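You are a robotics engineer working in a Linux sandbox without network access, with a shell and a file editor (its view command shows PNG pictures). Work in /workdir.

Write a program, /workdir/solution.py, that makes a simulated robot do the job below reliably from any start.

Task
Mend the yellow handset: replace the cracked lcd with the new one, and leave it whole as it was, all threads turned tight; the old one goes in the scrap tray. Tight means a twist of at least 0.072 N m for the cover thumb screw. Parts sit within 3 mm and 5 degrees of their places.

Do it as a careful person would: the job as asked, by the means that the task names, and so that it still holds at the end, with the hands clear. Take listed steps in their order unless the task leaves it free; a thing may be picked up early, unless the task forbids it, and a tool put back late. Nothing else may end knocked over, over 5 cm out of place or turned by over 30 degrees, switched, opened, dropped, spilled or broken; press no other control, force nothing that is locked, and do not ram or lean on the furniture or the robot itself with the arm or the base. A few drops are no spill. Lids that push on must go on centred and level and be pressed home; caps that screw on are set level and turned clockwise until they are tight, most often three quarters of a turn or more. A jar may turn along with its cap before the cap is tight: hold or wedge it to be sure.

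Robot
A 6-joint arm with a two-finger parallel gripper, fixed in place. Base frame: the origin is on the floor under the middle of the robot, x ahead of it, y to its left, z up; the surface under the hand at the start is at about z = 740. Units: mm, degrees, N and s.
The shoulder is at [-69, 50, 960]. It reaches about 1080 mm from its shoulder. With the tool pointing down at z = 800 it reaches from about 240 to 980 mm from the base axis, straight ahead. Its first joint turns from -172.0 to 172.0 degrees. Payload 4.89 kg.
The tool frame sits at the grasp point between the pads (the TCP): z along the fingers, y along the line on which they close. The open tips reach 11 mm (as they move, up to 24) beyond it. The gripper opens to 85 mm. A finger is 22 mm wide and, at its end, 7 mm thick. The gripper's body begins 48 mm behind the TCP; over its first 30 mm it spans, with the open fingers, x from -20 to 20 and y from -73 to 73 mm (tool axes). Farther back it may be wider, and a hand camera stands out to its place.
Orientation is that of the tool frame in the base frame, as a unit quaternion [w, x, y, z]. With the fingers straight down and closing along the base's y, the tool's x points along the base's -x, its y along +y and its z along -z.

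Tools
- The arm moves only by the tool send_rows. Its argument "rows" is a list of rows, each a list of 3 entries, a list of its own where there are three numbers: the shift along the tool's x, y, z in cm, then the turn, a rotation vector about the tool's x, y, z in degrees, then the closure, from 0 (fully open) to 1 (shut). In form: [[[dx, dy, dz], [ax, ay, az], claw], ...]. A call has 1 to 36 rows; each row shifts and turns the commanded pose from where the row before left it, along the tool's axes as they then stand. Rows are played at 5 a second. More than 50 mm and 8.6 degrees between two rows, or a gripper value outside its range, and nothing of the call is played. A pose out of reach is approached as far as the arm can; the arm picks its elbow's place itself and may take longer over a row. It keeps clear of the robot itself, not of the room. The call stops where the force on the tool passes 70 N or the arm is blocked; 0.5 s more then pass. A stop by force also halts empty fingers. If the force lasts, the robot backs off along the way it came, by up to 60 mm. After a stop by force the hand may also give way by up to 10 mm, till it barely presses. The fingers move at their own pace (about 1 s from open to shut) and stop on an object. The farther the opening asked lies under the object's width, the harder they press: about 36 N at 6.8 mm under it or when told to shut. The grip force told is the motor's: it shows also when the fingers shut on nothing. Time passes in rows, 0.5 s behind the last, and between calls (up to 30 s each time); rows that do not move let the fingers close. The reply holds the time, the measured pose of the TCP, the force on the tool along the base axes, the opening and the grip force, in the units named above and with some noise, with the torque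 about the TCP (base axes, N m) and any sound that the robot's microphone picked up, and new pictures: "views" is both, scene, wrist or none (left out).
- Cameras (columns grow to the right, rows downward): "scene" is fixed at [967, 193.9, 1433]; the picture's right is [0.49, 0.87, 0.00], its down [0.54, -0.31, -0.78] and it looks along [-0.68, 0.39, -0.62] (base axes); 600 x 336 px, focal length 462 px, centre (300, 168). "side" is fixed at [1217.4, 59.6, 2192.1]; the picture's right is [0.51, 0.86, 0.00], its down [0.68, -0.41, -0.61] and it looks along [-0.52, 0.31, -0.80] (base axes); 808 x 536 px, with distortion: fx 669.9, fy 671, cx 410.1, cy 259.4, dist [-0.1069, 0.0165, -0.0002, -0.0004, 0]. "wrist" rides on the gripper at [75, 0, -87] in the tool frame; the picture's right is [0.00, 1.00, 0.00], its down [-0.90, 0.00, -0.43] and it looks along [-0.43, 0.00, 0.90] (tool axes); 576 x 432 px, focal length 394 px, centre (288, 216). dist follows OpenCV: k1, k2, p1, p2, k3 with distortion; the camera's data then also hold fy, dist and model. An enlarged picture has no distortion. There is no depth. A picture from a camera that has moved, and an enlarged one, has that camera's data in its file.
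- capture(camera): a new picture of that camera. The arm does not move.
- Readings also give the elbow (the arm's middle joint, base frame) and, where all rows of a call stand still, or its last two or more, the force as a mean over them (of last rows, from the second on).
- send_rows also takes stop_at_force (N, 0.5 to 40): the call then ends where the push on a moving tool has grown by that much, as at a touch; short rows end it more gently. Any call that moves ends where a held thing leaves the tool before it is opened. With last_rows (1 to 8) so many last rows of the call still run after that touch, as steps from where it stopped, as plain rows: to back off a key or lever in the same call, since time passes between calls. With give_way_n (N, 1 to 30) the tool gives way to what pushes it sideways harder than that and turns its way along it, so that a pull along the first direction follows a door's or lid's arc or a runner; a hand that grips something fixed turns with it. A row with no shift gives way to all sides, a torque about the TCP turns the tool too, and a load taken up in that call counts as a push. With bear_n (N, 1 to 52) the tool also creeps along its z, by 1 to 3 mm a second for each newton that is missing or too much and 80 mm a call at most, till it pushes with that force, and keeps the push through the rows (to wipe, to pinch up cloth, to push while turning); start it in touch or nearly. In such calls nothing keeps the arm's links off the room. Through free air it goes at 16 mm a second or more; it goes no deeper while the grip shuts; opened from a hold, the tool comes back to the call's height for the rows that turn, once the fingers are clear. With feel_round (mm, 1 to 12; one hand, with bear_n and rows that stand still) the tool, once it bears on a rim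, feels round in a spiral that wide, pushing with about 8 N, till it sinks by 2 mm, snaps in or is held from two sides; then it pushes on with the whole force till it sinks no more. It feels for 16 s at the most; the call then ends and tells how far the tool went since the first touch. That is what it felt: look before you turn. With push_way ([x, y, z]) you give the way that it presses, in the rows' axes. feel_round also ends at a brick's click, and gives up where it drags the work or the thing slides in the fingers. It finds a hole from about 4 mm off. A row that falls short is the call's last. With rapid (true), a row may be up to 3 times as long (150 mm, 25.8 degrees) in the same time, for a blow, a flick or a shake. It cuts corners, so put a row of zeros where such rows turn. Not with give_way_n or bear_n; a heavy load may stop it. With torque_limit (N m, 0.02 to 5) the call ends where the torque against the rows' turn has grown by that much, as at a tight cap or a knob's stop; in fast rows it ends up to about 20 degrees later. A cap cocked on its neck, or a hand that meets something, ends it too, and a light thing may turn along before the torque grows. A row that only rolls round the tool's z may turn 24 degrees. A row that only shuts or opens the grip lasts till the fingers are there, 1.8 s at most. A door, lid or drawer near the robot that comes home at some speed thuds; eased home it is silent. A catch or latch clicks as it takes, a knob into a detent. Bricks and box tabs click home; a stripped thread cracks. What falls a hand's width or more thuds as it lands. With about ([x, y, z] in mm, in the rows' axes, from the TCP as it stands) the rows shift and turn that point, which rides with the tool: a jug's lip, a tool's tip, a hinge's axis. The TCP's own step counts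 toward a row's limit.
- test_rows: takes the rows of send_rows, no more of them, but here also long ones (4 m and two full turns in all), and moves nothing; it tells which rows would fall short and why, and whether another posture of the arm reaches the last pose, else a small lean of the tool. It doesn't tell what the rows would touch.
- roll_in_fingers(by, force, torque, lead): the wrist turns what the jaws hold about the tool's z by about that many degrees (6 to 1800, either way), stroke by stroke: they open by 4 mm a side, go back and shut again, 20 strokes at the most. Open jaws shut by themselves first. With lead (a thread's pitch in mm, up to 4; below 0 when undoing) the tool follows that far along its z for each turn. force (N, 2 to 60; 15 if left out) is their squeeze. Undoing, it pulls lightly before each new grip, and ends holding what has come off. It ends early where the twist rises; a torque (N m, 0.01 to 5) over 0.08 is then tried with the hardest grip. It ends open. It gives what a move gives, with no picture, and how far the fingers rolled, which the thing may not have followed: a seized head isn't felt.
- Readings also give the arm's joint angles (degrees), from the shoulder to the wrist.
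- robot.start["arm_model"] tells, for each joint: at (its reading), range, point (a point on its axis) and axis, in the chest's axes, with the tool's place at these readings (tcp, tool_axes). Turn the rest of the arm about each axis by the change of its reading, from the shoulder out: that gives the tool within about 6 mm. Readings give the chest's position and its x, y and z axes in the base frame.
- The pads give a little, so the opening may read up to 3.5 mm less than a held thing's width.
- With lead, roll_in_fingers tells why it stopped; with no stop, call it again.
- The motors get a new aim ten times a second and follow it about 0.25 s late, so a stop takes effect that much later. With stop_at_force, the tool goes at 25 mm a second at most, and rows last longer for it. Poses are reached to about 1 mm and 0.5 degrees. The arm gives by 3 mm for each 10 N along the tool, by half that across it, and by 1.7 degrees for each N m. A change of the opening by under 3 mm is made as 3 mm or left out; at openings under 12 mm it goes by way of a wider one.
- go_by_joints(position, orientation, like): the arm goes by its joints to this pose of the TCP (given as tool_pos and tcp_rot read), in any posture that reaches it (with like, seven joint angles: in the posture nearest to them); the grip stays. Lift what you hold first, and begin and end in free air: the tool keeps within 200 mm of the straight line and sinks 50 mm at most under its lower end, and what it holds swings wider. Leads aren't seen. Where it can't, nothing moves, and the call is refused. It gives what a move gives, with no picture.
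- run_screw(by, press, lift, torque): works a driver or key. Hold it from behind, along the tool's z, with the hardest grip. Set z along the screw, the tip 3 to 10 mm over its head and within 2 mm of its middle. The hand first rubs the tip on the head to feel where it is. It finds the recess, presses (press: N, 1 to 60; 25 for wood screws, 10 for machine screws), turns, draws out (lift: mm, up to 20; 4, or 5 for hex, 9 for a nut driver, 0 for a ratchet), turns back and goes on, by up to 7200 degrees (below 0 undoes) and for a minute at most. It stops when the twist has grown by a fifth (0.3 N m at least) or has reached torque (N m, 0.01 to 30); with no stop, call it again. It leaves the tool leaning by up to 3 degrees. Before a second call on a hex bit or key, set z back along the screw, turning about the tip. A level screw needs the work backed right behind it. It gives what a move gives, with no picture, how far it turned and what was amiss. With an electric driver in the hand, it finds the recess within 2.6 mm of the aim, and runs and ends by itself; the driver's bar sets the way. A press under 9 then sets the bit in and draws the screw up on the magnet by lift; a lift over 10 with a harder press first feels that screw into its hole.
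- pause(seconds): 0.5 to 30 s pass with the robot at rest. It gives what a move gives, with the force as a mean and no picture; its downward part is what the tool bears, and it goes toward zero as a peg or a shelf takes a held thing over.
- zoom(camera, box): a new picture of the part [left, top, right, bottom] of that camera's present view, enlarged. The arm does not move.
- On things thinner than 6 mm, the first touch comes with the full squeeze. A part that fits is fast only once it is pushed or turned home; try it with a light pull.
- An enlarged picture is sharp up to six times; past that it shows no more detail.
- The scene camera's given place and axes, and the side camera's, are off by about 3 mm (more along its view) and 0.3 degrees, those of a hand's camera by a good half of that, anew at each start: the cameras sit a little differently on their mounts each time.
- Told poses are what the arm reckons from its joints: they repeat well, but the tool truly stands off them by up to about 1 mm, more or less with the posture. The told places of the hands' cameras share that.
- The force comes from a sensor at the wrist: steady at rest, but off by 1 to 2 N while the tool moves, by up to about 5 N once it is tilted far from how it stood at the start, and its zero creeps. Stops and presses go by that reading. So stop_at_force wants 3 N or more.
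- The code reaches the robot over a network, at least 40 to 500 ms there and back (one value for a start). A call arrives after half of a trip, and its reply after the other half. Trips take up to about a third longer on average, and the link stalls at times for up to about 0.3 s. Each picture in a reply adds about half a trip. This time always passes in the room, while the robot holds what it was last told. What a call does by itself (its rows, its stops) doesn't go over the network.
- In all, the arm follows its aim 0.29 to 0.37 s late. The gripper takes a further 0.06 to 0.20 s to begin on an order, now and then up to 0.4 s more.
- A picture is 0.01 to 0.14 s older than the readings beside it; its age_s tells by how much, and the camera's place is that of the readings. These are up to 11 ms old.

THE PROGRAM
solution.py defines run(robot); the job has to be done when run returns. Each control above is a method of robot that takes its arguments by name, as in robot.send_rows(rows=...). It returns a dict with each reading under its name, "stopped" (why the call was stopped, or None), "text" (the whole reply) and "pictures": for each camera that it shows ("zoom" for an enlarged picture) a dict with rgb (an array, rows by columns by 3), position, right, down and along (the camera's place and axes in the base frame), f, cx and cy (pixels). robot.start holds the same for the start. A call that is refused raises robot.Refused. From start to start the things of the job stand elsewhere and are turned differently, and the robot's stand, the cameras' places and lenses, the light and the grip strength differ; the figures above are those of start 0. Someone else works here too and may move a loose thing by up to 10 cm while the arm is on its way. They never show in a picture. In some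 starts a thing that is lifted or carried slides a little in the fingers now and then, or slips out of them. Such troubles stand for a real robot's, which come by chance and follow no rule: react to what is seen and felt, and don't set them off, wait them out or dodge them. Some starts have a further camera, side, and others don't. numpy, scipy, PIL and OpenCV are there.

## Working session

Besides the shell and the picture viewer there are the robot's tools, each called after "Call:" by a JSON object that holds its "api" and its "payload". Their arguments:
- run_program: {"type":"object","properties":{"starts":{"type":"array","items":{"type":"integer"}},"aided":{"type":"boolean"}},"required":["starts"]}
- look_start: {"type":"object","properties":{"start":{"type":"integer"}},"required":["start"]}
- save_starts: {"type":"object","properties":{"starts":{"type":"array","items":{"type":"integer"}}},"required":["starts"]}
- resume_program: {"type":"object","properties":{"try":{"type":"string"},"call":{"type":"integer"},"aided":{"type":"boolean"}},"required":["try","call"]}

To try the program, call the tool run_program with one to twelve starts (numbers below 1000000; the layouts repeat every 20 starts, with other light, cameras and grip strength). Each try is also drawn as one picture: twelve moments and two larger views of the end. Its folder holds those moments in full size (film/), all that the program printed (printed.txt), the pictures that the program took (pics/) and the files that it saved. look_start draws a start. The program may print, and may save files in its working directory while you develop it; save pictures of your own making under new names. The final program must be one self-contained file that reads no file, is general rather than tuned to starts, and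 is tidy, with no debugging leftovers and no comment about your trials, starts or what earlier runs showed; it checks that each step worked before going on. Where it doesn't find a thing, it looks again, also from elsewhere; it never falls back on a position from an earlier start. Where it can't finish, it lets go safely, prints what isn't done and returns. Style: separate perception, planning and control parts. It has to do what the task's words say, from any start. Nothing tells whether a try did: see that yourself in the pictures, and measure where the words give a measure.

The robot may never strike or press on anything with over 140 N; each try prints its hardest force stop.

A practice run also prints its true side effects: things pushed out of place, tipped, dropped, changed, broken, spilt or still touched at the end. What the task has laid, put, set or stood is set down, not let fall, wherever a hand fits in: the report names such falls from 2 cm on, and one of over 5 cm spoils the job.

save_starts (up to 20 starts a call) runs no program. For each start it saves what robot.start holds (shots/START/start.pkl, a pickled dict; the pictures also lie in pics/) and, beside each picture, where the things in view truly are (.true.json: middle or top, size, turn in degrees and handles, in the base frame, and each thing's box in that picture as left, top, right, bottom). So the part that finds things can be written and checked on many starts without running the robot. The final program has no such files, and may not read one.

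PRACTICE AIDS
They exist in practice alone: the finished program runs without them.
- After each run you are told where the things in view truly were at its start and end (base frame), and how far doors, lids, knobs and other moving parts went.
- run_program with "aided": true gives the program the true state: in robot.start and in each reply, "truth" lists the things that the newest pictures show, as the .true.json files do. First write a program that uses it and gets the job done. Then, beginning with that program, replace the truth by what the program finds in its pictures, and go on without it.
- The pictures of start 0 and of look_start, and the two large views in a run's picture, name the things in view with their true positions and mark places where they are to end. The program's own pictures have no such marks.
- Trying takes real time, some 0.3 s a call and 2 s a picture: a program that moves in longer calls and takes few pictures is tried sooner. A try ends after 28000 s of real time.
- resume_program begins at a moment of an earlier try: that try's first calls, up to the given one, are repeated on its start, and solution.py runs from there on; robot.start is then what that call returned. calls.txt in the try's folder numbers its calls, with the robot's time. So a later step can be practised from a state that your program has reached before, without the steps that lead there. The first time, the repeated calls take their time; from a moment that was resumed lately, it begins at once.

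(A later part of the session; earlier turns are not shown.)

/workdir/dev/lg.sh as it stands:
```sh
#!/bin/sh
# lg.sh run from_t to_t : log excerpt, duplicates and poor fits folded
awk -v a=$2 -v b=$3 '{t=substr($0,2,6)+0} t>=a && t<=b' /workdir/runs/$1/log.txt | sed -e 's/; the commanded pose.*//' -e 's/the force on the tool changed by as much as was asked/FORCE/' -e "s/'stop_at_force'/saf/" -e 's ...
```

Call:
{"api": "run_program", "payload": {"starts": [0,13], "aided": true}}

```text
start 0: the program ran to its end; ended at 893 s after 452 calls; force stops 0; side effects: none; picture: runs/024_start0/film.png
truly, at the start (base frame, mm): new lcd middle [498.0, 438.0, 754.0], turned 159.0 degrees; handset chassis middle [390.0, 555.0, 768.0], turned 0.0 degrees; handset back cover middle [390.0, 555.0, 778.0], turned 0.0 degrees; handset front cover middle [390.0, 555.0, 770.0], turned 0.0 degrees; cover thumb screw middle [334.0, 555.0, 784.0], turned 0.0 degrees; cover thumb screw middle [443.0, 555.0, 784.0], turned 0.0 degrees; scrap top [590.0, 670.0, 744.0], turned 0.0 degrees; parts rest middle [190.0, 645.0, 746.0], turned 0.0 degrees; screw stand middle [390.0, 670.0, 746.0], turned 0.0 degrees; leaflet middle [390.0, 914.0, 873.0], turned 0.0 degrees
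truly, at the end (base frame, mm): new lcd middle [412.0, 555.0, 764.0], turned 0.0 degrees; handset chassis middle [390.0, 555.0, 768.0], turned 0.0 degrees; handset back cover middle [390.0, 555.0, 778.0], turned 0.0 degrees; handset front cover middle [390.0, 555.0, 770.0], turned 0.0 degrees; cover thumb screw middle [334.0, 555.0, 784.0], turned 85.0 degrees; cover thumb screw middle [443.0, 555.0, 784.0], turned 59.0 degrees; cracked lcd middle [590.0, 670.0, 746.0], turned 0.0 degrees; scrap top [590.0, 670.0, 744.0], turned 0.0 degrees; parts rest middle [508.0, 469.0, 746.0], turned 11.0 degrees; screw stand middle [390.0, 670.0, 746.0], turned 0.0 degrees; scrap tray middle [590.0, 670.0, 752.0], turned 0.0 degrees; parts rest middle [190.0, 645.0, 746.0], turned 0.0 degrees; leaflet middle [390.0, 914.0, 873.0], turned 0.0 degrees
[889] The handset is mended.

start 13: the program ran to its end; ended at 1048 s after 483 calls; force stops 0; side effects: none; picture: runs/024_start13/film.png
truly, at the start (base frame, mm): new lcd middle [456.0, 446.0, 748.0], turned 59.0 degrees; handset chassis middle [440.0, 505.0, 768.0], turned 0.0 degrees; handset back cover middle [440.0, 505.0, 778.0], turned 0.0 degrees; handset front cover middle [440.0, 505.0, 770.0], turned 0.0 degrees; cover thumb screw middle [384.0, 505.0, 784.0], turned 0.0 degrees; cover thumb screw middle [493.0, 505.0, 784.0], turned 0.0 degrees; scrap top [640.0, 620.0, 744.0], turned 0.0 degrees; parts rest middle [630.0, 490.0, 746.0], turned 0.0 degrees; scrap tray middle [640.0, 620.0, 752.0], turned 0.0 degrees
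truly, at the end (base frame, mm): new lcd middle [462.0, 505.0, 764.0], turned 0.0 degrees; handset chassis middle [440.0, 505.0, 768.0], turned 0.0 degrees; handset back cover middle [440.0, 505.0, 778.0], turned 0.0 degrees; cover thumb screw middle [384.0, 505.0, 784.0], turned 70.0 degrees; cover thumb screw middle [493.0, 505.0, 784.0], turned 90.0 degrees; cracked lcd middle [639.0, 620.0, 746.0], turned 0.0 degrees; scrap top [640.0, 620.0, 744.0], turned 0.0 degrees; screw stand middle [440.0, 620.0, 746.0], turned 0.0 degrees; parts rest middle [630.0, 490.0, 746.0], turned 0.0 degrees; scrap tray middle [640.0, 620.0, 752.0], turned 0.0 degrees; leaflet middle [518.0, 806.0, 873.0], turned 4.0 degrees; parts rest middle [240.0, 595.0, 746.0], turned 0.0 degrees
[577] While fitting the main board: the fingers did not get hold of the main board.
[596] While fitting the main board: the fingers did not get hold of the main board.
[1043] The handset is mended.
```

View /workdir/runs/024_start0/film.png

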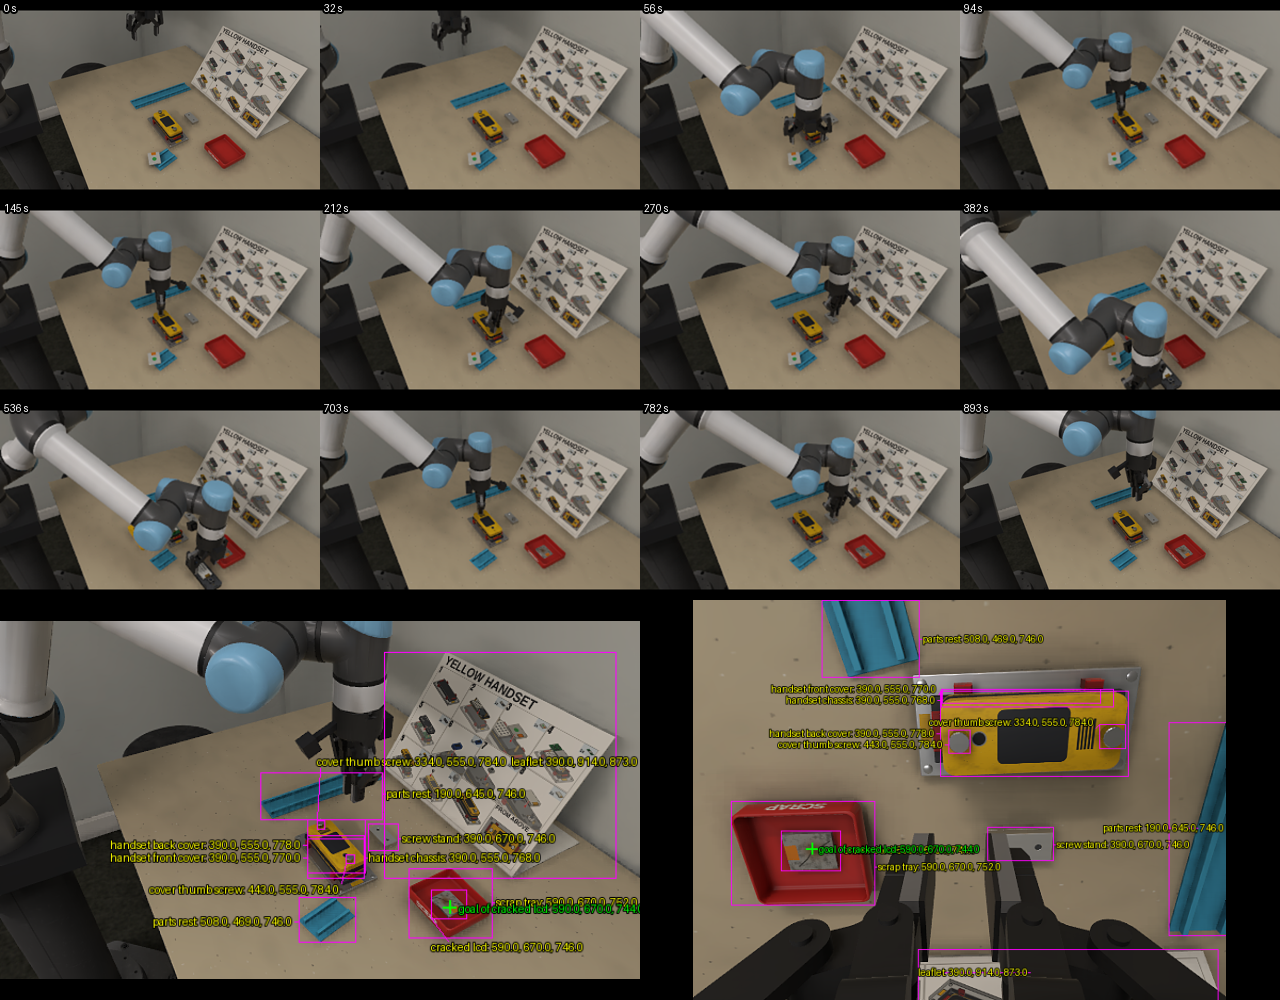

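```bash
cd /workdir; for r in 024_start0 024_start13; do echo == $r; grep -E "< (locate|handset|feel_screw|feel_in|held)|##" runs/$r/log.txt | cut -c1-150 | sed 's/  */ /g'; done | awk 'NR<=150' | grep -v "held" 
```

```text
== 024_start0
[ 26.0 c13] < handset [390.38 555.43 739.92] y0.10 t0.0,0.0 mount [ 74.93 0.17 -86.45]
[ 57.3 c27] < locate [498.36 438.33 752.26] y158.78 t0.4,-0.1 truth [498.0, 438.0, 754.0] y159.0 t0
[ 64.6 c31] < locate [390.42 670.06 739.91] y0.11 t0.0,0.0 truth [390.0, 670.0, 746.0] y0.0 t0
[ 75.2 c35] < feel_screw -0.10086508020890506 
[ 167.5 c77] < feel_in True 
[ 179.4 c83] < locate [390.45 670.3 739.91] y0.11 t0.0,0.0 truth [390.0, 670.0, 746.0] y0.0 t0
[ 189.9 c87] < feel_screw -0.10086508020890506 
[ 279.7 c126] < feel_in True 
[ 291.5 c132] < locate [390.47 555.4 772.92] y0.30 t0.0,-0.0 truth [390.0, 555.0, 778.0] y0.0 t0
[ 326.0 c152] < locate [390.29 555.23 760.92] y0.20 t0.0,-0.0 truth [390.0, 555.0, 768.0] y0.0 t0
[ 360.7 c169] < locate [390.41 555.15 765.94] y0.06 t0.0,-0.0 truth [390.0, 555.0, 768.0] y0.0 t0
[ 396.4 c187] < locate [590.22 670.03 739.91] y0.09 t-0.0,-0.0 truth [590.0, 670.0, 752.0] y0.0 t0
[ 402.1 c191] < locate [412.55 555.24 760.93] y0.09 t-0.0,-0.0 truth [412.0, 555.0, 764.0] y0.0 t0
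[ 436.4 c208] < locate [498.48 438.57 752.29] y158.85 t0.4,0.0 truth [498.0, 438.0, 754.0] y159.0 t0
[ 467.8 c222] < feel_in True 
[ 479.6 c228] < locate [412.58 555.56 760.93] y0.44 t0.0,-0.0 truth [412.0, 555.0, 764.0] y0.0 t0
[ 486.3 c232] < locate [655.07 447.71 739.91] y0.00 t-0.0,0.0 truth [655.0, 447.0, 742.0] y0.0 t0
[ 519.1 c247] < feel_in True 
[ 526.6 c253] < locate [389.96 555.16 765.93] y-0.08 t-0.0,-0.0 truth [390.0, 555.0, 768.0] y0.0 t0
[ 533.2 c257] < locate [622.38 551.38 739.93] y0.03 t0.0,-0.0 truth [622.0, 551.0, 747.0] y0.0 t0
[ 565.1 c271] < feel_in True 
[ 572.5 c277] < locate [390.34 555.52 760.93] y0.27 t0.0,-0.0 truth [390.0, 555.0, 768.0] y0.0 t0
[ 578.9 c281] < locate [373.74 448.3 739.95] y-0.16 t0.0,-0.0 truth [373.0, 448.0, 745.0] y0.0 t0
[ 610.9 c296] < feel_in True 
[ 618.6 c302] < locate [390.4 555.38 772.93] y0.04 t-0.0,-0.0 truth [390.0, 555.0, 778.0] y0.0 t0
[ 625.2 c307] < locate [390.31 670.12 739.91] y0.15 t0.0,0.0 truth [390.0, 670.0, 746.0] y0.0 t0
[ 654.8 c321] < feel_in True 
[ 754.5 c377] < feel_screw -0.0008650802088823184 
[ 761.5 c381] < locate [390.35 670.09 739.9 ] y0.01 t0.0,0.0 truth [390.0, 670.0, 746.0] y0.0 t0
[ 791.3 c397] < feel_in True 
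[ 889.0 c449] < feel_screw -0.4008650802088596 
[ 889.0 c449] ## The handset is mended.
== 024_start13
[ 28.2 c13] < handset [439.43 504.86 739.52] y-0.08 t0.0,0.0 mount [ 73.46 -0.02 -87. ]
[ 62.2 c27] < locate [455.54 446.92 744.9 ] y60.02 t5.7,-8.9 truth [456.0, 446.0, 748.0] y59.0 t10
[ 105.2 c45] < locate [440.04 620.01 739.52] y-0.03 t0.0,0.0 truth [440.0, 620.0, 746.0] y0.0 t0
[ 116.9 c49] < feel_screw -0.20039624836977055 
[ 215.8 c89] < feel_in True 
[ 228.6 c95] < locate [439.74 619.89 739.52] y-0.09 t0.0,0.0 truth [440.0, 620.0, 746.0] y0.0 t0
[ 240.6 c99] < feel_screw -0.10039624836974781 
[ 338.4 c138] < feel_in True 
[ 351.1 c144] < locate [439.95 505.08 772.52] y0.05 t0.0,-0.0 truth [440.0, 505.0, 778.0] y0.0 t0
[ 384.8 c161] < locate [439.79 505.17 760.53] y0.01 t-0.0,-0.0 truth [440.0, 505.0, 768.0] y0.0 t0
[ 421.3 c178] < locate [439.87 505.09 765.53] y-0.10 t0.0,-0.0 truth [440.0, 505.0, 768.0] y0.0 t0
[ 462.7 c198] < locate [639.5 620.11 739.51] y-0.10 t-0.0,-0.0 truth [640.0, 620.0, 752.0] y0.0 t0
[ 469.5 c202] < locate [462.09 504.94 760.52] y-0.20 t0.0,-0.0 truth [462.0, 505.0, 764.0] y0.0 t0
[ 511.4 c222] < locate [455.73 364.88 739.53] y0.01 t0.0,-0.0 truth [456.0, 365.0, 742.0] y0.0 t0
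[ 549.1 c239] < feel_in True 
[ 557.7 c245] < locate [461.77 504.87 760.53] y0.23 t0.0,-0.0 truth [462.0, 505.0, 764.0] y0.0 t0
[ 565.2 c249] < locate [438.16 277.13 740.38] y-0.61 t0.9,1.2 truth [439.0, 277.0, 742.0] y0.0 t0
[ 577.2 c255] ## While fitting the main board: the fingers did not get hold of the main board.
[ 585.9 c261] < locate [438.76 278.84 741.19] y-0.20 t0.3,1.9 truth [439.0, 279.0, 742.0] y0.0 t0
[ 596.4 c266] ## While fitting the main board: the fingers did not get hold of the main board.
[ 605.1 c272] < locate [438.83 278.38 739.51] y-0.07 t0.0,0.0 truth [439.0, 279.0, 742.0] y0.0 t0
[ 640.9 c287] < feel_in True 
[ 649.4 c293] < locate [439.3 504.26 765.53] y-0.11 t0.0,-0.0 truth [440.0, 505.0, 768.0] y0.0 t0
[ 656.9 c297] < locate [587.49 377.45 739.52] y-0.08 t0.0,-0.0 truth [588.0, 378.0, 747.0] y0.0 t0
[ 687.3 c308] < feel_in True 
[ 696.1 c314] < locate [439.82 504.68 760.54] y-0.14 t-0.0,0.0 truth [440.0, 505.0, 768.0] y0.0 t0
[ 703.8 c318] < locate [327.4 377.54 739.55] y0.09 t0.0,-0.0 truth [328.0, 378.0, 745.0] y0.0 t0
[ 734.4 c332] < feel_in True 
[ 743.3 c338] < locate [439.93 504.67 772.51] y-0.06 t-0.0,0.0 truth [440.0, 505.0, 778.0] y0.0 t0
[ 749.6 c342] < locate [439.82 619.7 739.51] y-0.04 t0.0,0.0 truth [440.0, 620.0, 746.0] y0.0 t0
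[ 782.0 c356] < feel_in True 
[ 896.4 c413] < feel_screw -0.20039624836977055 
[ 903.8 c417] < locate [439.79 619.91 739.51] y-0.07 t0.0,0.0 truth [440.0, 620.0, 746.0] y0.0 t0
[ 935.4 c431] < feel_in True 
[1042.9 c480] < feel_screw -0.3003962483697933 
[1042.9 c480] ## The handset is mended.
```

```bash
cd /workdir; cp -r dev/src dev/src_024; sh dev/lg.sh 024_start13 430 445 0.75 | grep -v "fit " | tail -14; sh dev/lg.sh 024_start13 557 620 0.75 | cut -c1-150 | head -60
```

```text
[ 430.4 c184] p=[439.4 505.3 800.3] e=[-0.3 0.2 -0.1] -0.3 r1 j6=41.3 F=[-0.5, 0.4, 0.1] Tz=0.02 gap=57.3 ff=0.1 
[ 433.3 c185] p=[439.7 505.2 786.5] e=[-0. 0.1 0.1] -0.3 r10 {saf: 4} j6=41.3 F=[0.3, 0.2, -0.2] Tz=0.03 gap=57.3 ff=0.0 
[ 435.4 c186] p=[439.8 505.2 786.6] e=[0.1 0.1 0.2] -0.3 r1 j6=41.1 F=[-0.6, 0.4, -0.3] Tz=0.02 gap=46.1 ff=22.2 
[ 435.4 c186] > lift_clear
[ 441.1 c187] p=[439.3 504.9 809. ] e=[-0.4 -0.2 -0.4] -0.3 r24 {saf: 4.5} j6=41.1 F=[0.0, 0.2, -0.5] Tz=-0.02 gap=46.1 ff=22.0 
[ 441.1 c187] > check_load
[ 442.1 c188] view v035 wrist
[ 442.1 c188] < held [ 0.04 0. 20.96] y-0.31 t0.0,0.0
[ 442.1 c188] > plan_spot main board [ 0.04 0. 20.96] y-0.31 t0.0,0.0 [439.26 505.03 788.14] y-0.04 t0.3,0.0
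[ 442.1 c188] < plan_spot [439.12 276.86 739.52] y-0.08 t0.0,0.0 truth [440.0, 505.0, 791.0] y0.0 t0
[ 442.1 c188] > set_down [439.12 276.86 739.52] y-0.08 t0.0,0.0
[ 557.7 c245] view v050 wrist
[ 557.7 c245] fit new LCD ['v049', 'v050'] [461.13 504.86 761.69] y-0.20 t-0.2,-0.7 sup 0.98 seen 0.71
[ 557.7 c245] fit new LCD ['v049', 'v050'] [461.77 504.87 760.53] y0.23 t0.0,-0.0 sup 0.93 seen 0.71
[ 557.7 c245] < locate [461.77 504.87 760.53] y0.23 t0.0,-0.0 truth [462.0, 505.0, 764.0] y0.0 t0
[ 557.7 c245] === STATE c245 step 9
[ 557.7 c245] > put_in main board
[ 557.7 c245] > locate main board
[ 561.3 c246] p=[426.6 236.5 848.4] e=[-0.3 -0.6 0.9] -0.3 r9 j6=15.4 F=[-0.2, 0.5, 0.0] Tz=0.01 gap=85.1 ff=0.0 
[ 562.4 c247] view v051 wrist
[ 564.1 c248] p=[426.2 316.7 848.6] e=[-0.8 -0.4 1.1] -0.3 r4 j6=25.2 F=[-0.5, 0.5, -0.2] Tz=0.01 gap=85.1 ff=0.1 
[ 565.2 c249] view v052 wrist
[ 565.2 c249] fit main board ['v051', 'v052'] [438.27 277.01 739.76] y-0.48 t1.2,0.7 sup 0.80 seen 0.83
[ 565.2 c249] fit main board ['v051', 'v052'] [438.25 277.05 739.86] y-0.53 t1.1,0.7 sup 0.79 seen 0.83
[ 565.2 c249] fit main board ['v051', 'v052'] [438.23 277.07 739.95] y-0.55 t1.1,0.8 sup 0.78 seen 0.83
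[ 565.2 c249] fit main board ['v051', 'v052'] [438.16 277.13 740.38] y-0.61 t0.9,1.2 sup 0.80 seen 0.83
[ 565.2 c249] fit main board ['v051', 'v052'] [438.23 277.08 739.99] y-0.56 t1.0,0.9 sup 0.78 seen 0.83
[ 565.2 c249] fit main board ['v051', 'v052'] [438.14 277.15 740.43] y-0.63 t0.9,1.2 sup 0.80 seen 0.83
[ 565.2 c249] fit main board ['v051', 'v052'] [438.19 277.09 740.15] y-0.57 t1.0,1.0 sup 0.78 seen 0.83
[ 565.2 c249] fit main board ['v051', 'v052'] [438.07 277.12 740.83] y-0.57 t0.7,1.5 sup 0.77 seen 0.83
[ 565.2 c249] < locate [438.16 277.13 740.38] y-0.61 t0.9,1.2 truth [439.0, 277.0, 742.0] y0.0 t0
[ 565.2 c249] > plan_grip main board [438.16 277.13 740.38] y-0.61 t0.9,1.2 -0.07742760531967094
[ 565.2 c249] < plan_grip Grip([ 0. 0. 22.57] y-0.00 t0.0,-0.0 w46 o57) truth [439.0, 277.0, 742.0] y0.0 t0
[ 565.2 c249] > pick main board Grip([ 0. 0. 22.57] y-0.00 t0.0,-0.0 w46 o57)
[ 569.3 c250] p=[439.3 275.6 793.6] e=[ 0.1 -0.7 0.7] -0.1 r4 j6=19.6 F=[-0.4, 0.7, -0.6] Tz=0.01 gap=57.3 ff=0.2 
[ 569.3 c250] > confirm main board
[ 570.4 c251] view v053 wrist
[ 570.4 c251] fit main board ['v053'] [438.38 276.91 740.37] y0.05 t0.9,1.2 sup 0.84 seen 0.86
[ 570.4 c251] < confirm [438.38 276.91 740.37] y0.05 t0.9,1.2 truth [439.0, 277.0, 742.0] y0.0 t0
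[ 572.0 c252] p=[439.4 275.9 777.8] e=[ 0.3 -0.5 0.9] -0.3 r3 j6=19.1 F=[-1.1, 0.5, -0.1] Tz=0.02 gap=57.3 ff=0.1 
[ 573.0 c253] p=[438.6 276.3 777. ] e=[-0.5 -0.1 0.1] 0.2 r1 j6=18.6 F=[-0.4, 0.4, 0.0] Tz=0.02 gap=57.3 ff=0.1 
[ 575.5 c254] p=[438.3 276.2 762.9] e=[-0.5 -0.3 -0. ] 0.2 r8 {saf: 4} j6=18.6 F=[-0.4, 0.6, 0.2] Tz=0.02 gap=57.3 ff=0.1 
[ 577.2 c255] p=[438.8 276.3 766.3] e=[ 0. -0.2 3.4] 0.2 r1 j6=18.5 F=[-1.1, 1.5, 8.1] Tz=0.0 gap=37.1 ff=1.8 
[ 577.2 c255] ## While fitting the main board: the fingers did not get hold of the main board.
[ 577.2 c255] === STATE c255 step 9
[ 577.2 c255] > make_safe
[ 577.2 c255] > let_go
[ 578.7 c256] p=[438.7 276.1 766.3] e=[-0.1 -0.4 3.4] 0.2 r1 j6=18.5 F=[-0.5, 0.5, 0.3] Tz=0.01 gap=48.0 ff=0.1 
[ 580.3 c257] p=[439.2 275.5 792.9] e=[-0.2 -0.6 -0. ] 0.2 r4 j6=18.4 F=[-0.7, 0.9, -0.1] Tz=0.01 gap=48.0 ff=0.1 
[ 580.3 c257] > put_in main board
[ 580.3 c257] > locate main board
[ 582.0 c258] p=[426.8 236.5 848.4] e=[-0.3 -0.4 0. ] 0.2 r4 j6=14.7 F=[-0.4, 0.9, -0.1] Tz=0.0 gap=84.8 ff=0.1 
[ 583.1 c259] view v054 wrist
[ 584.9 c260] p=[425.7 316.6 848.5] e=[-1.3 -0.3 0.1] 0.2 r4 j6=24.6 F=[-0.1, 0.0, -0.1] Tz=0.01 gap=84.8 ff=0.0 
[ 585.9 c261] view v055 wrist
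[ 585.9 c261] fit main board ['v054', 'v055'] [438.77 278.83 741.18] y-0.20 t0.3,1.9 sup 0.78 seen 0.83
[ 585.9 c261] fit main board ['v054', 'v055'] [438.77 278.84 741.16] y-0.20 t0.3,1.9 sup 0.78 seen 0.83
[ 585.9 c261] fit main board ['v054', 'v055'] [438.77 278.83 741.18] y-0.20 t0.3,1.9 sup 0.78 seen 0.83
[ 585.9 c261] fit main board ['v054', 'v055'] [438.76 278.83 741.23] y-0.20 t0.3,1.9 sup 0.78 seen 0.83
[ 585.9 c261] fit main board ['v054', 'v055'] [438.76 278.84 741.19] y-0.20 t0.3,1.9 sup 0.79 seen 0.83
[ 585.9 c261] fit main board ['v054', 'v055'] [438.75 278.83 741.27] y-0.20 t0.3,1.9 sup 0.78 seen 0.83
[ 585.9 c261] fit main board ['v054', 'v055'] [438.75 278.83 741.24] y-0.19 t0.3,1.9 sup 0.78 seen 0.83
[ 585.9 c261] fit main board ['v054', 'v055'] [438.74 278.83 741.29] y-0.20 t0.3,2.0 sup 0.78 seen 0.83
[ 585.9 c261] < locate [438.76 278.84 741.19] y-0.20 t0.3,1.9 truth [439.0, 279.0, 742.0] y0.0 t0
[ 585.9 c261] > plan_grip main board [438.76 278.84 741.19] y-0.20 t0.3,1.9 -0.07742760531967094
[ 585.9 c261] < plan_grip Grip([ 0. 0. 22.57] y-0.00 t0.0,-0.0 w46 o57) truth [439.0, 279.0, 742.0] y0.0 t0
[ 585.9 c261] > pick main board Grip([ 0. 0. 22.57] y-0.00 t0.0,-0.0 w46 o57)
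[ 589.8 c262] p=[439.7 278.5 793.8] e=[-0.8 -0.1 0.1] -0.0 r4 j6=19.3 F=[-0.5, 0.3, 0.2] Tz=0.01 gap=57.0 ff=0.1 
[ 589.8 c262] > confirm main board
[ 590.9 c263] view v056 wrist
[ 590.9 c263] fit main board ['v056'] [438.62 278.95 741.2 ] y0.34 t0.3,1.9 sup 0.84 seen 0.86
```

```bash
cd /workdir; for r in 024_start0 024_start13; do awk '/> tighten/{f=1} f{print} /> let_go/{f=0}' runs/$r/log.txt | grep -o -E "j6=[-0-9.]+|Tz=[-0-9.]+|ff=[0-9.]+|tighten" | tr '\n' ' ' | sed 's/tighten/\n/g; s/j6=//g; s/Tz=/T/g; s/ ff=/\//g'; echo; grep -B1 "> tighten" runs/$r/log.txt | grep p= | cut -c1-170; done; for r in 024_start0 024_start13; do awk '/> feel_in/{f=1;n=0;m=0} f&&/stop_at_force/{n++} f&&/ p=/{m++; l=$0} /< feel_in/{f=0; print n, m, substr(l,1,70)}' runs/$r/log.txt; done
```

```text
 21.0 T0.0/0.1 -100.2 T0.0/0.1 -100.1 T0.01/0.0 -100.1 T0.0/0.1 -99.7 T0.0/0.1 -99.6 T-0.01/0.1 -99.6 T-0.02/0.0 -99.6 T0.0/0.2 -99.6 T-0.01/0.0 -99.7 T-0.01/23.3 -91.9 T0.06/23.4 -83.9 T0.03/23.1 -76.0 T0.05/23.3 -68.1 T0.04/23.6 -60.1 T-0.02/22.9 -52.0 T-0.03/22.5 -44.2 T0.1/22.8 -36.2 T0.06/23.0 -28.3 T0.07/23.1 -20.1 T0.11/23.6 -12.3 T0.08/22.6 
 59.5 T0.0/0.0 -100.4 T0.01/0.1 -100.3 T-0.01/0.1 -99.0 T-0.02/0.0 -98.9 T-0.01/0.2 -99.5 T0.0/0.1 -99.5 T0.01/0.1 -99.5 T0.01/0.0 -99.5 T0.01/0.1 -99.5 T0.01/21.3 -91.7 T0.08/21.6 -83.8 T0.09/21.7 -75.9 T0.09/21.8 -67.8 T0.1/20.8 -60.0 T0.04/35.9 -51.9 T0.19/35.9 -43.9 T0.17/36.4 
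[ 723.4 c350] p=[334.  555.2 810. ] e=[-0.1 -0.5  0.2] 144.0     send_rows15 {'rapid': True, 'torque_limit': 0.07} j6=21.1 F=[-0.1, -0.2, 0.3] Tz=-0.04 gap=14.8 ff=27.8 s
[ 860.5 c426] p=[443.  555.5 808.9] e=[-0.5 -0.  -0.2] 105.0     send_rows15 {'rapid': True, 'torque_limit': 0.07} j6=60.4 F=[-0.5, -1.4, -0.5] Tz=-0.05 gap=14.8 ff=22.5 

 13.5 T0.0/0.2 -100.1 T0.0/0.0 -100.0 T0.0/0.0 -100.0 T0.01/0.1 -99.4 T-0.01/0.1 -99.5 T-0.01/0.1 -99.5 T0.0/0.0 -99.5 T0.0/0.0 -99.5 T-0.01/0.0 -99.7 T0.0/28.7 -91.8 T0.04/28.2 -83.8 T0.03/29.2 -75.9 T0.03/28.2 -67.9 T0.06/28.1 -60.0 T0.04/28.7 -52.0 T0.08/28.8 -43.8 T0.07/28.5 -35.9 T0.07/28.9 -27.8 T0.05/28.7 -20.1 T0.02/28.4 -12.0 T0.12/27.8 -4.1 T0.14/28.6 
 47.4 T0.0/0.1 -100.1 T0.0/0.2 -100.1 T0.0/0.0 -99.8 T0.0/0.1 -99.4 T0.0/0.0 -99.8 T0.0/0.0 -99.8 T0.0/0.2 -99.8 T0.0/0.1 -99.8 T0.0/0.0 -99.8 T-0.01/28.4 -91.8 T0.09/28.5 -83.8 T0.08/28.2 -76.0 T0.1/28.4 -67.8 T0.1/29.0 
[ 858.8 c385] p=[384.  505.3 808.7] e=[0.7 0.5 0.5] 151.1     send_rows15 {'rapid': True, 'torque_limit': 0.07} j6=13.7 F=[-0.1, 1.2, 0.1] Tz=-0.02 gap=14.7 ff=28.4 stopp
[1013.7 c460] p=[493.1 504.7 808.7] e=[1.1 0.1 0.1] 117.1     send_rows15 {'rapid': True, 'torque_limit': 0.07} j6=47.7 F=[-0.6, 1.2, 0.0] Tz=-0.07 gap=14.7 ff=28.1 stopp
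1 5 [ 167.5 c77] p=[374.5 670.3 777.9] e=[0.2 0.2 4.1] 0.0     send_rows23
1 5 [ 279.7 c126] p=[407.5 669.8 777.9] e=[-0.4 -0.3  4.3] 0.0     send_ro
1 5 [ 467.8 c222] p=[411.9 555.3 786.1] e=[-0.1 -0.7  5.1] 0.0     send_ro
1 5 [ 519.1 c247] p=[390.2 555.4 788.4] e=[-0.6  0.4  3.6] -0.0     send_r
1 5 [ 565.1 c271] p=[389.8 555.5 784.3] e=[-0.5  0.   4.2] -0.0     send_r
1 5 [ 610.9 c296] p=[390.4 555.2 794.7] e=[-0.7 -0.3  3.9] 0.0     send_ro
1 5 [ 654.8 c321] p=[334.1 555.2 813.8] e=[-0.6  0.   4.6] 0.0     send_ro
1 5 [ 791.3 c397] p=[443.3 555.4 813.1] e=[ 0.  -0.1  4.3] 0.0     send_ro
1 3 [ 215.8 c89] p=[422.4 620.6 777.2] e=[-0.3  0.6  4.1] 0.1     send_row
1 5 [ 338.4 c138] p=[456.7 619.9 776.8] e=[-0.6  0.5  3.6] -0.0     send_r
1 5 [ 549.1 c239] p=[462.  504.7 784.3] e=[ 0.1 -0.8  5. ] 0.0     send_ro
1 5 [ 640.9 c287] p=[439.2 504.8 788. ] e=[0.  0.5 4.4] 0.0     send_rows2
1 2 [ 687.3 c308] p=[439.2 504.7 782.9] e=[ 0.1 -0.2  4.2] -0.1     send_r
1 5 [ 734.4 c332] p=[440.  504.8 794.4] e=[ 0.1 -0.1  4.2] -0.1     send_r
1 5 [ 782.0 c356] p=[383.6 504.9 812.9] e=[0.  0.6 4.4] -0.0     send_rows
1 5 [ 935.4 c431] p=[492.7 505.  812.7] e=[-0.4  0.1  4.5] -0.0     send_r
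```

```bash
cd /workdir; awk '/> feel_in/{f=1; print "--"} f&&/ p=/{print substr($0,1,100)} /< feel_in/{f=0}' runs/024_start13/log.txt | sed 's/  */ /g' | head -34; sh dev/lg.sh 024_start13 780 860 | cut -c1-150 | head -24
```

```text
--
[ 209.5 c87] p=[423. 619.6 794.2] e=[ 0.3 -0.4 0.1] 0.1 send_rows1 j6=-140.1 F=[-0.6, 0.1, 0.
[ 210.6 c88] p=[422.5 620.2 794.2] e=[-0.2 0.2 0.1] 0.1 send_rows1 j6=-140.1 F=[0.7, 0.0, 0.1
[ 215.8 c89] p=[422.4 620.6 777.2] e=[-0.3 0.6 4.1] 0.1 send_rows23 {'stop_at_force': 4} j6=-1
--
[ 329.0 c134] p=[456.4 620.1 799.7] e=[-0.5 0.1 -0.7] 0.3 send_rows1 j6=-140.2 F=[-0.2, 0.3, 0
[ 330.0 c135] p=[457. 620.8 800.7] e=[0.1 0.8 0.3] -0.3 send_rows1 j6=-139.7 F=[0.0, -0.1, -0.
[ 331.1 c136] p=[457.1 619.5 800.8] e=[ 0.2 -0.5 0.4] 0.3 send_rows1 j6=-140.3 F=[0.4, -0.3, 0
[ 332.3 c137] p=[457.3 619.4 799.7] e=[ 0.4 -0.6 -0.7] -0.3 send_rows1 j6=-139.8 F=[0.0, -0.4, 
[ 338.4 c138] p=[456.7 619.9 776.8] e=[-0.6 0.5 3.6] -0.0 send_rows28 {'stop_at_force': 4} j6=
--
[ 538.9 c235] p=[462.9 505. 810. ] e=[ 0.4 0.2 -0.7] -0.4 send_rows1 j6=39.9 F=[-0.5, 0.3, -0
[ 540.0 c236] p=[462.9 505. 809.9] e=[ 0.4 0.2 -0.8] 0.1 send_rows1 j6=39.2 F=[-0.6, 0.5, -0.
[ 541.0 c237] p=[462.8 504.8 811.6] e=[ 0.3 -0. 0.9] 0.1 send_rows1 j6=39.1 F=[-0.3, 0.3, -0.
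[ 542.1 c238] p=[461.9 505.5 810.7] e=[-0.6 0.7 0. ] 0.1 send_rows1 j6=39.4 F=[-0.7, 0.0, -0.
[ 549.1 c239] p=[462. 504.7 784.3] e=[ 0.1 -0.8 5. ] 0.0 send_rows33 {'stop_at_force': 4} j6=3
--
[ 631.3 c283] p=[440.3 504.7 810.3] e=[ 1. -0.2 0.7] -0.1 send_rows1 j6=40.8 F=[0.0, 0.6, -0.
[ 632.4 c284] p=[439.8 505.3 809.3] e=[ 0.5 0.4 -0.3] -0.1 send_rows1 j6=40.8 F=[-0.2, 0.4, -0
[ 633.7 c285] p=[439.9 505.2 809.4] e=[ 0.6 0.3 -0.2] -0.1 send_rows1 j6=41.0 F=[-0.3, 0.8, -0
[ 634.8 c286] p=[439.2 504.3 810.3] e=[-0.1 -0.6 0.7] -0.1 send_rows1 j6=41.0 F=[-0.1, 0.1, -0
[ 640.9 c287] p=[439.2 504.8 788. ] e=[0. 0.5 4.4] 0.0 send_rows28 {'stop_at_force': 4} j6=40.9
--
[ 680.1 c307] p=[439.1 504.6 809.7] e=[-0. -0.3 -0. ] -0.1 send_rows1 j6=40.9 F=[0.0, 0.4, -0.
[ 687.3 c308] p=[439.2 504.7 782.9] e=[ 0.1 -0.2 4.2] -0.1 send_rows33 {'stop_at_force': 4} j6=
--
[ 726.8 c328] p=[439.8 504.8 808.9] e=[-0.1 -0.1 -0.3] -0.2 send_rows1 j6=40.8 F=[-0.5, -0.1, 0
[ 727.9 c329] p=[439.8 504.9 809.6] e=[-0.1 0. 0.4] 0.4 send_rows1 j6=40.3 F=[-0.2, 0.4, -0.
[ 729.0 c330] p=[440. 504.9 809.5] e=[0.1 0. 0.3] -0.2 send_rows1 j6=40.7 F=[-0.5, 0.2, -0.3]
[ 730.0 c331] p=[439.8 504.8 809.3] e=[-0.1 -0.1 0.1] -0.2 send_rows1 j6=40.8 F=[-0.6, 0.6, -0
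[ 734.4 c332] p=[440. 504.8 794.4] e=[ 0.1 -0.1 4.2] -0.1 send_rows20 {'stop_at_force': 4} j6=
--
[ 775.4 c352] p=[383.5 504.6 822.3] e=[ 0.1 -0.3 -0.2] 0.0 send_rows1 j6=-165.0 F=[-0.2, 1.1, 0
[ 776.5 c353] p=[383.5 504.6 822.3] e=[ 0.1 -0.3 -0.2] 0.0 send_rows1 j6=-165.0 F=[0.1, 1.3, 0.
[ 782.0 c356] p=[383.6 504.9 812.9] e=[0. 0.6 4.4] -0.0 r16 {saf: 4} j6=-165.0 F=[-0.2, 1.3, 0.9] Tz=0.01 gap=14.7 ff=29.2 stopped in row 13: FORCE
[ 782.0 c356] < feel_in True 
[ 782.0 c356] > run_down thumb screw
[ 786.7 c357] p=[383.8 504.9 811.9] e=[ 0.2 0.6 -0.4] 0.2 r15 {'rapid': True, 'torque_limit': 0.07} j6=164.6 F=[0.0, 0.7, -0.3] Tz=0.03 gap=14.7 ff=29
[ 787.9 c358] p=[383.8 504.9 811.9] e=[ 0.2 0.6 -0.4] 0.2 r1 j6=164.6 F=[0.3, 0.8, -0.1] Tz=0.01 gap=25.6 ff=0.0 
[ 791.8 c359] p=[383.8 504.9 812. ] e=[ 0.2 0.6 -0.3] -0.1 r15 {'rapid': True} j6=-164.6 F=[-0.5, 1.1, 0.2] Tz=0.0 gap=25.6 ff=0.1 
[ 792.9 c360] p=[383.8 504.8 812. ] e=[ 0.4 -0.1 -0.3] -0.2 r1 j6=-164.5 F=[-0.6, 1.0, 0.2] Tz=-0.01 gap=25.6 ff=0.0 
[ 793.9 c361] p=[382.8 505.3 812.2] e=[-0.6 0.4 -0.1] 0.3 r1 j6=-164.9 F=[-0.2, 0.6, 0.0] Tz=0.0 gap=25.6 ff=0.0 
[ 795.0 c362] p=[383.8 504.6 813. ] e=[ 0.4 -0.3 0.7] -0.2 r1 j6=-164.5 F=[-0.4, 0.4, 0.0] Tz=0.0 gap=25.6 ff=0.0 
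[ 796.1 c363] p=[383.3 504.8 811.8] e=[-0.1 -0.1 -0.5] 0.3 r1 j6=-164.7 F=[-0.6, 0.3, 0.1] Tz=-0.01 gap=25.6 ff=0.0 
[ 797.5 c364] p=[383.3 504.8 811.8] e=[0. 0. 0.] -0.1 r1 j6=-164.6 F=[-0.3, 0.7, 1.0] Tz=0.0 gap=14.7 ff=27.4 
[ 801.4 c365] p=[383.5 504.6 811.2] e=[ 0.2 -0.2 0. ] -0.5 r15 {'rapid': True, 'torque_limit': 0.07} j6=165.2 F=[1.7, -0.9, 0.6] Tz=0.0 gap=14.7 ff=27
[ 802.6 c366] p=[383.5 504.6 811.2] e=[ 0.2 -0.2 -0. ] -0.1 r1 j6=164.8 F=[-0.3, 0.7, 0.2] Tz=0.0 gap=25.6 ff=0.1 
[ 806.5 c367] p=[382.8 505.1 810.9] e=[-0.5 0.3 -0.3] -0.1 r15 {'rapid': True} j6=-164.9 F=[0.1, 0.6, 0.2] Tz=0.0 gap=25.9 ff=0.0 
[ 808.9 c368] p=[383. 504.8 811. ] e=[-0.3 0. -0.2] -0.1 r1 j6=-164.9 F=[-0.3, 0.7, -0.3] Tz=0.01 gap=14.7 ff=28.8 
[ 813.1 c369] p=[383.5 504.5 810.4] e=[ 0.2 -0.3 -0.2] -0.4 r15 {'rapid': True, 'torque_limit': 0.07} j6=165.2 F=[1.7, -1.6, 0.5] Tz=0.01 gap=14.7 ff=
[ 814.6 c370] p=[383.2 504.6 810.4] e=[-0.1 -0.2 -0.2] -0.1 r1 j6=165.1 F=[-0.7, 0.2, 0.1] Tz=0.01 gap=25.6 ff=0.0 
[ 818.5 c371] p=[383.5 505. 810.4] e=[ 0.2 0.2 -0.2] -0.2 r15 {'rapid': True} j6=-165.0 F=[-0.2, 0.8, 0.2] Tz=0.0 gap=25.6 ff=0.0 
[ 820.0 c372] p=[383.6 504.9 810.3] e=[ 0.3 0.1 -0.3] -0.2 r1 j6=-165.0 F=[0.0, 0.7, 0.2] Tz=0.01 gap=14.7 ff=27.8 
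[ 824.7 c373] p=[383.6 505. 809.9] e=[ 0.3 0.2 -0.1] -0.2 r15 {'rapid': True, 'torque_limit': 0.07} j6=165.0 F=[0.2, 1.0, 0.2] Tz=0.01 gap=14.7 ff=27.
[ 826.1 c374] p=[383.5 504.9 810.8] e=[0.2 0.1 0.8] -0.2 r1 j6=165.0 F=[-0.2, 0.9, 0.3] Tz=-0.01 gap=25.6 ff=0.2 
[ 830.0 c375] p=[383. 505.1 810.4] e=[-0.3 0.3 0.4] -0.4 r15 {'rapid': True} j6=-164.8 F=[-0.4, 0.5, 0.1] Tz=0.0 gap=25.6 ff=0.0 
[ 832.4 c376] p=[383.2 504.8 810.4] e=[-0.1 0. 0.4] -0.4 r1 j6=-164.8 F=[-0.4, 1.0, 0.9] Tz=0.01 gap=14.7 ff=29.9 
[ 836.7 c377] p=[383.5 504.5 809.5] e=[ 0.2 -0.3 0.1] -0.4 r15 {'rapid': True, 'torque_limit': 0.07} j6=164.9 F=[1.7, -1.1, 0.1] Tz=0.01 gap=14.7 ff=2
```

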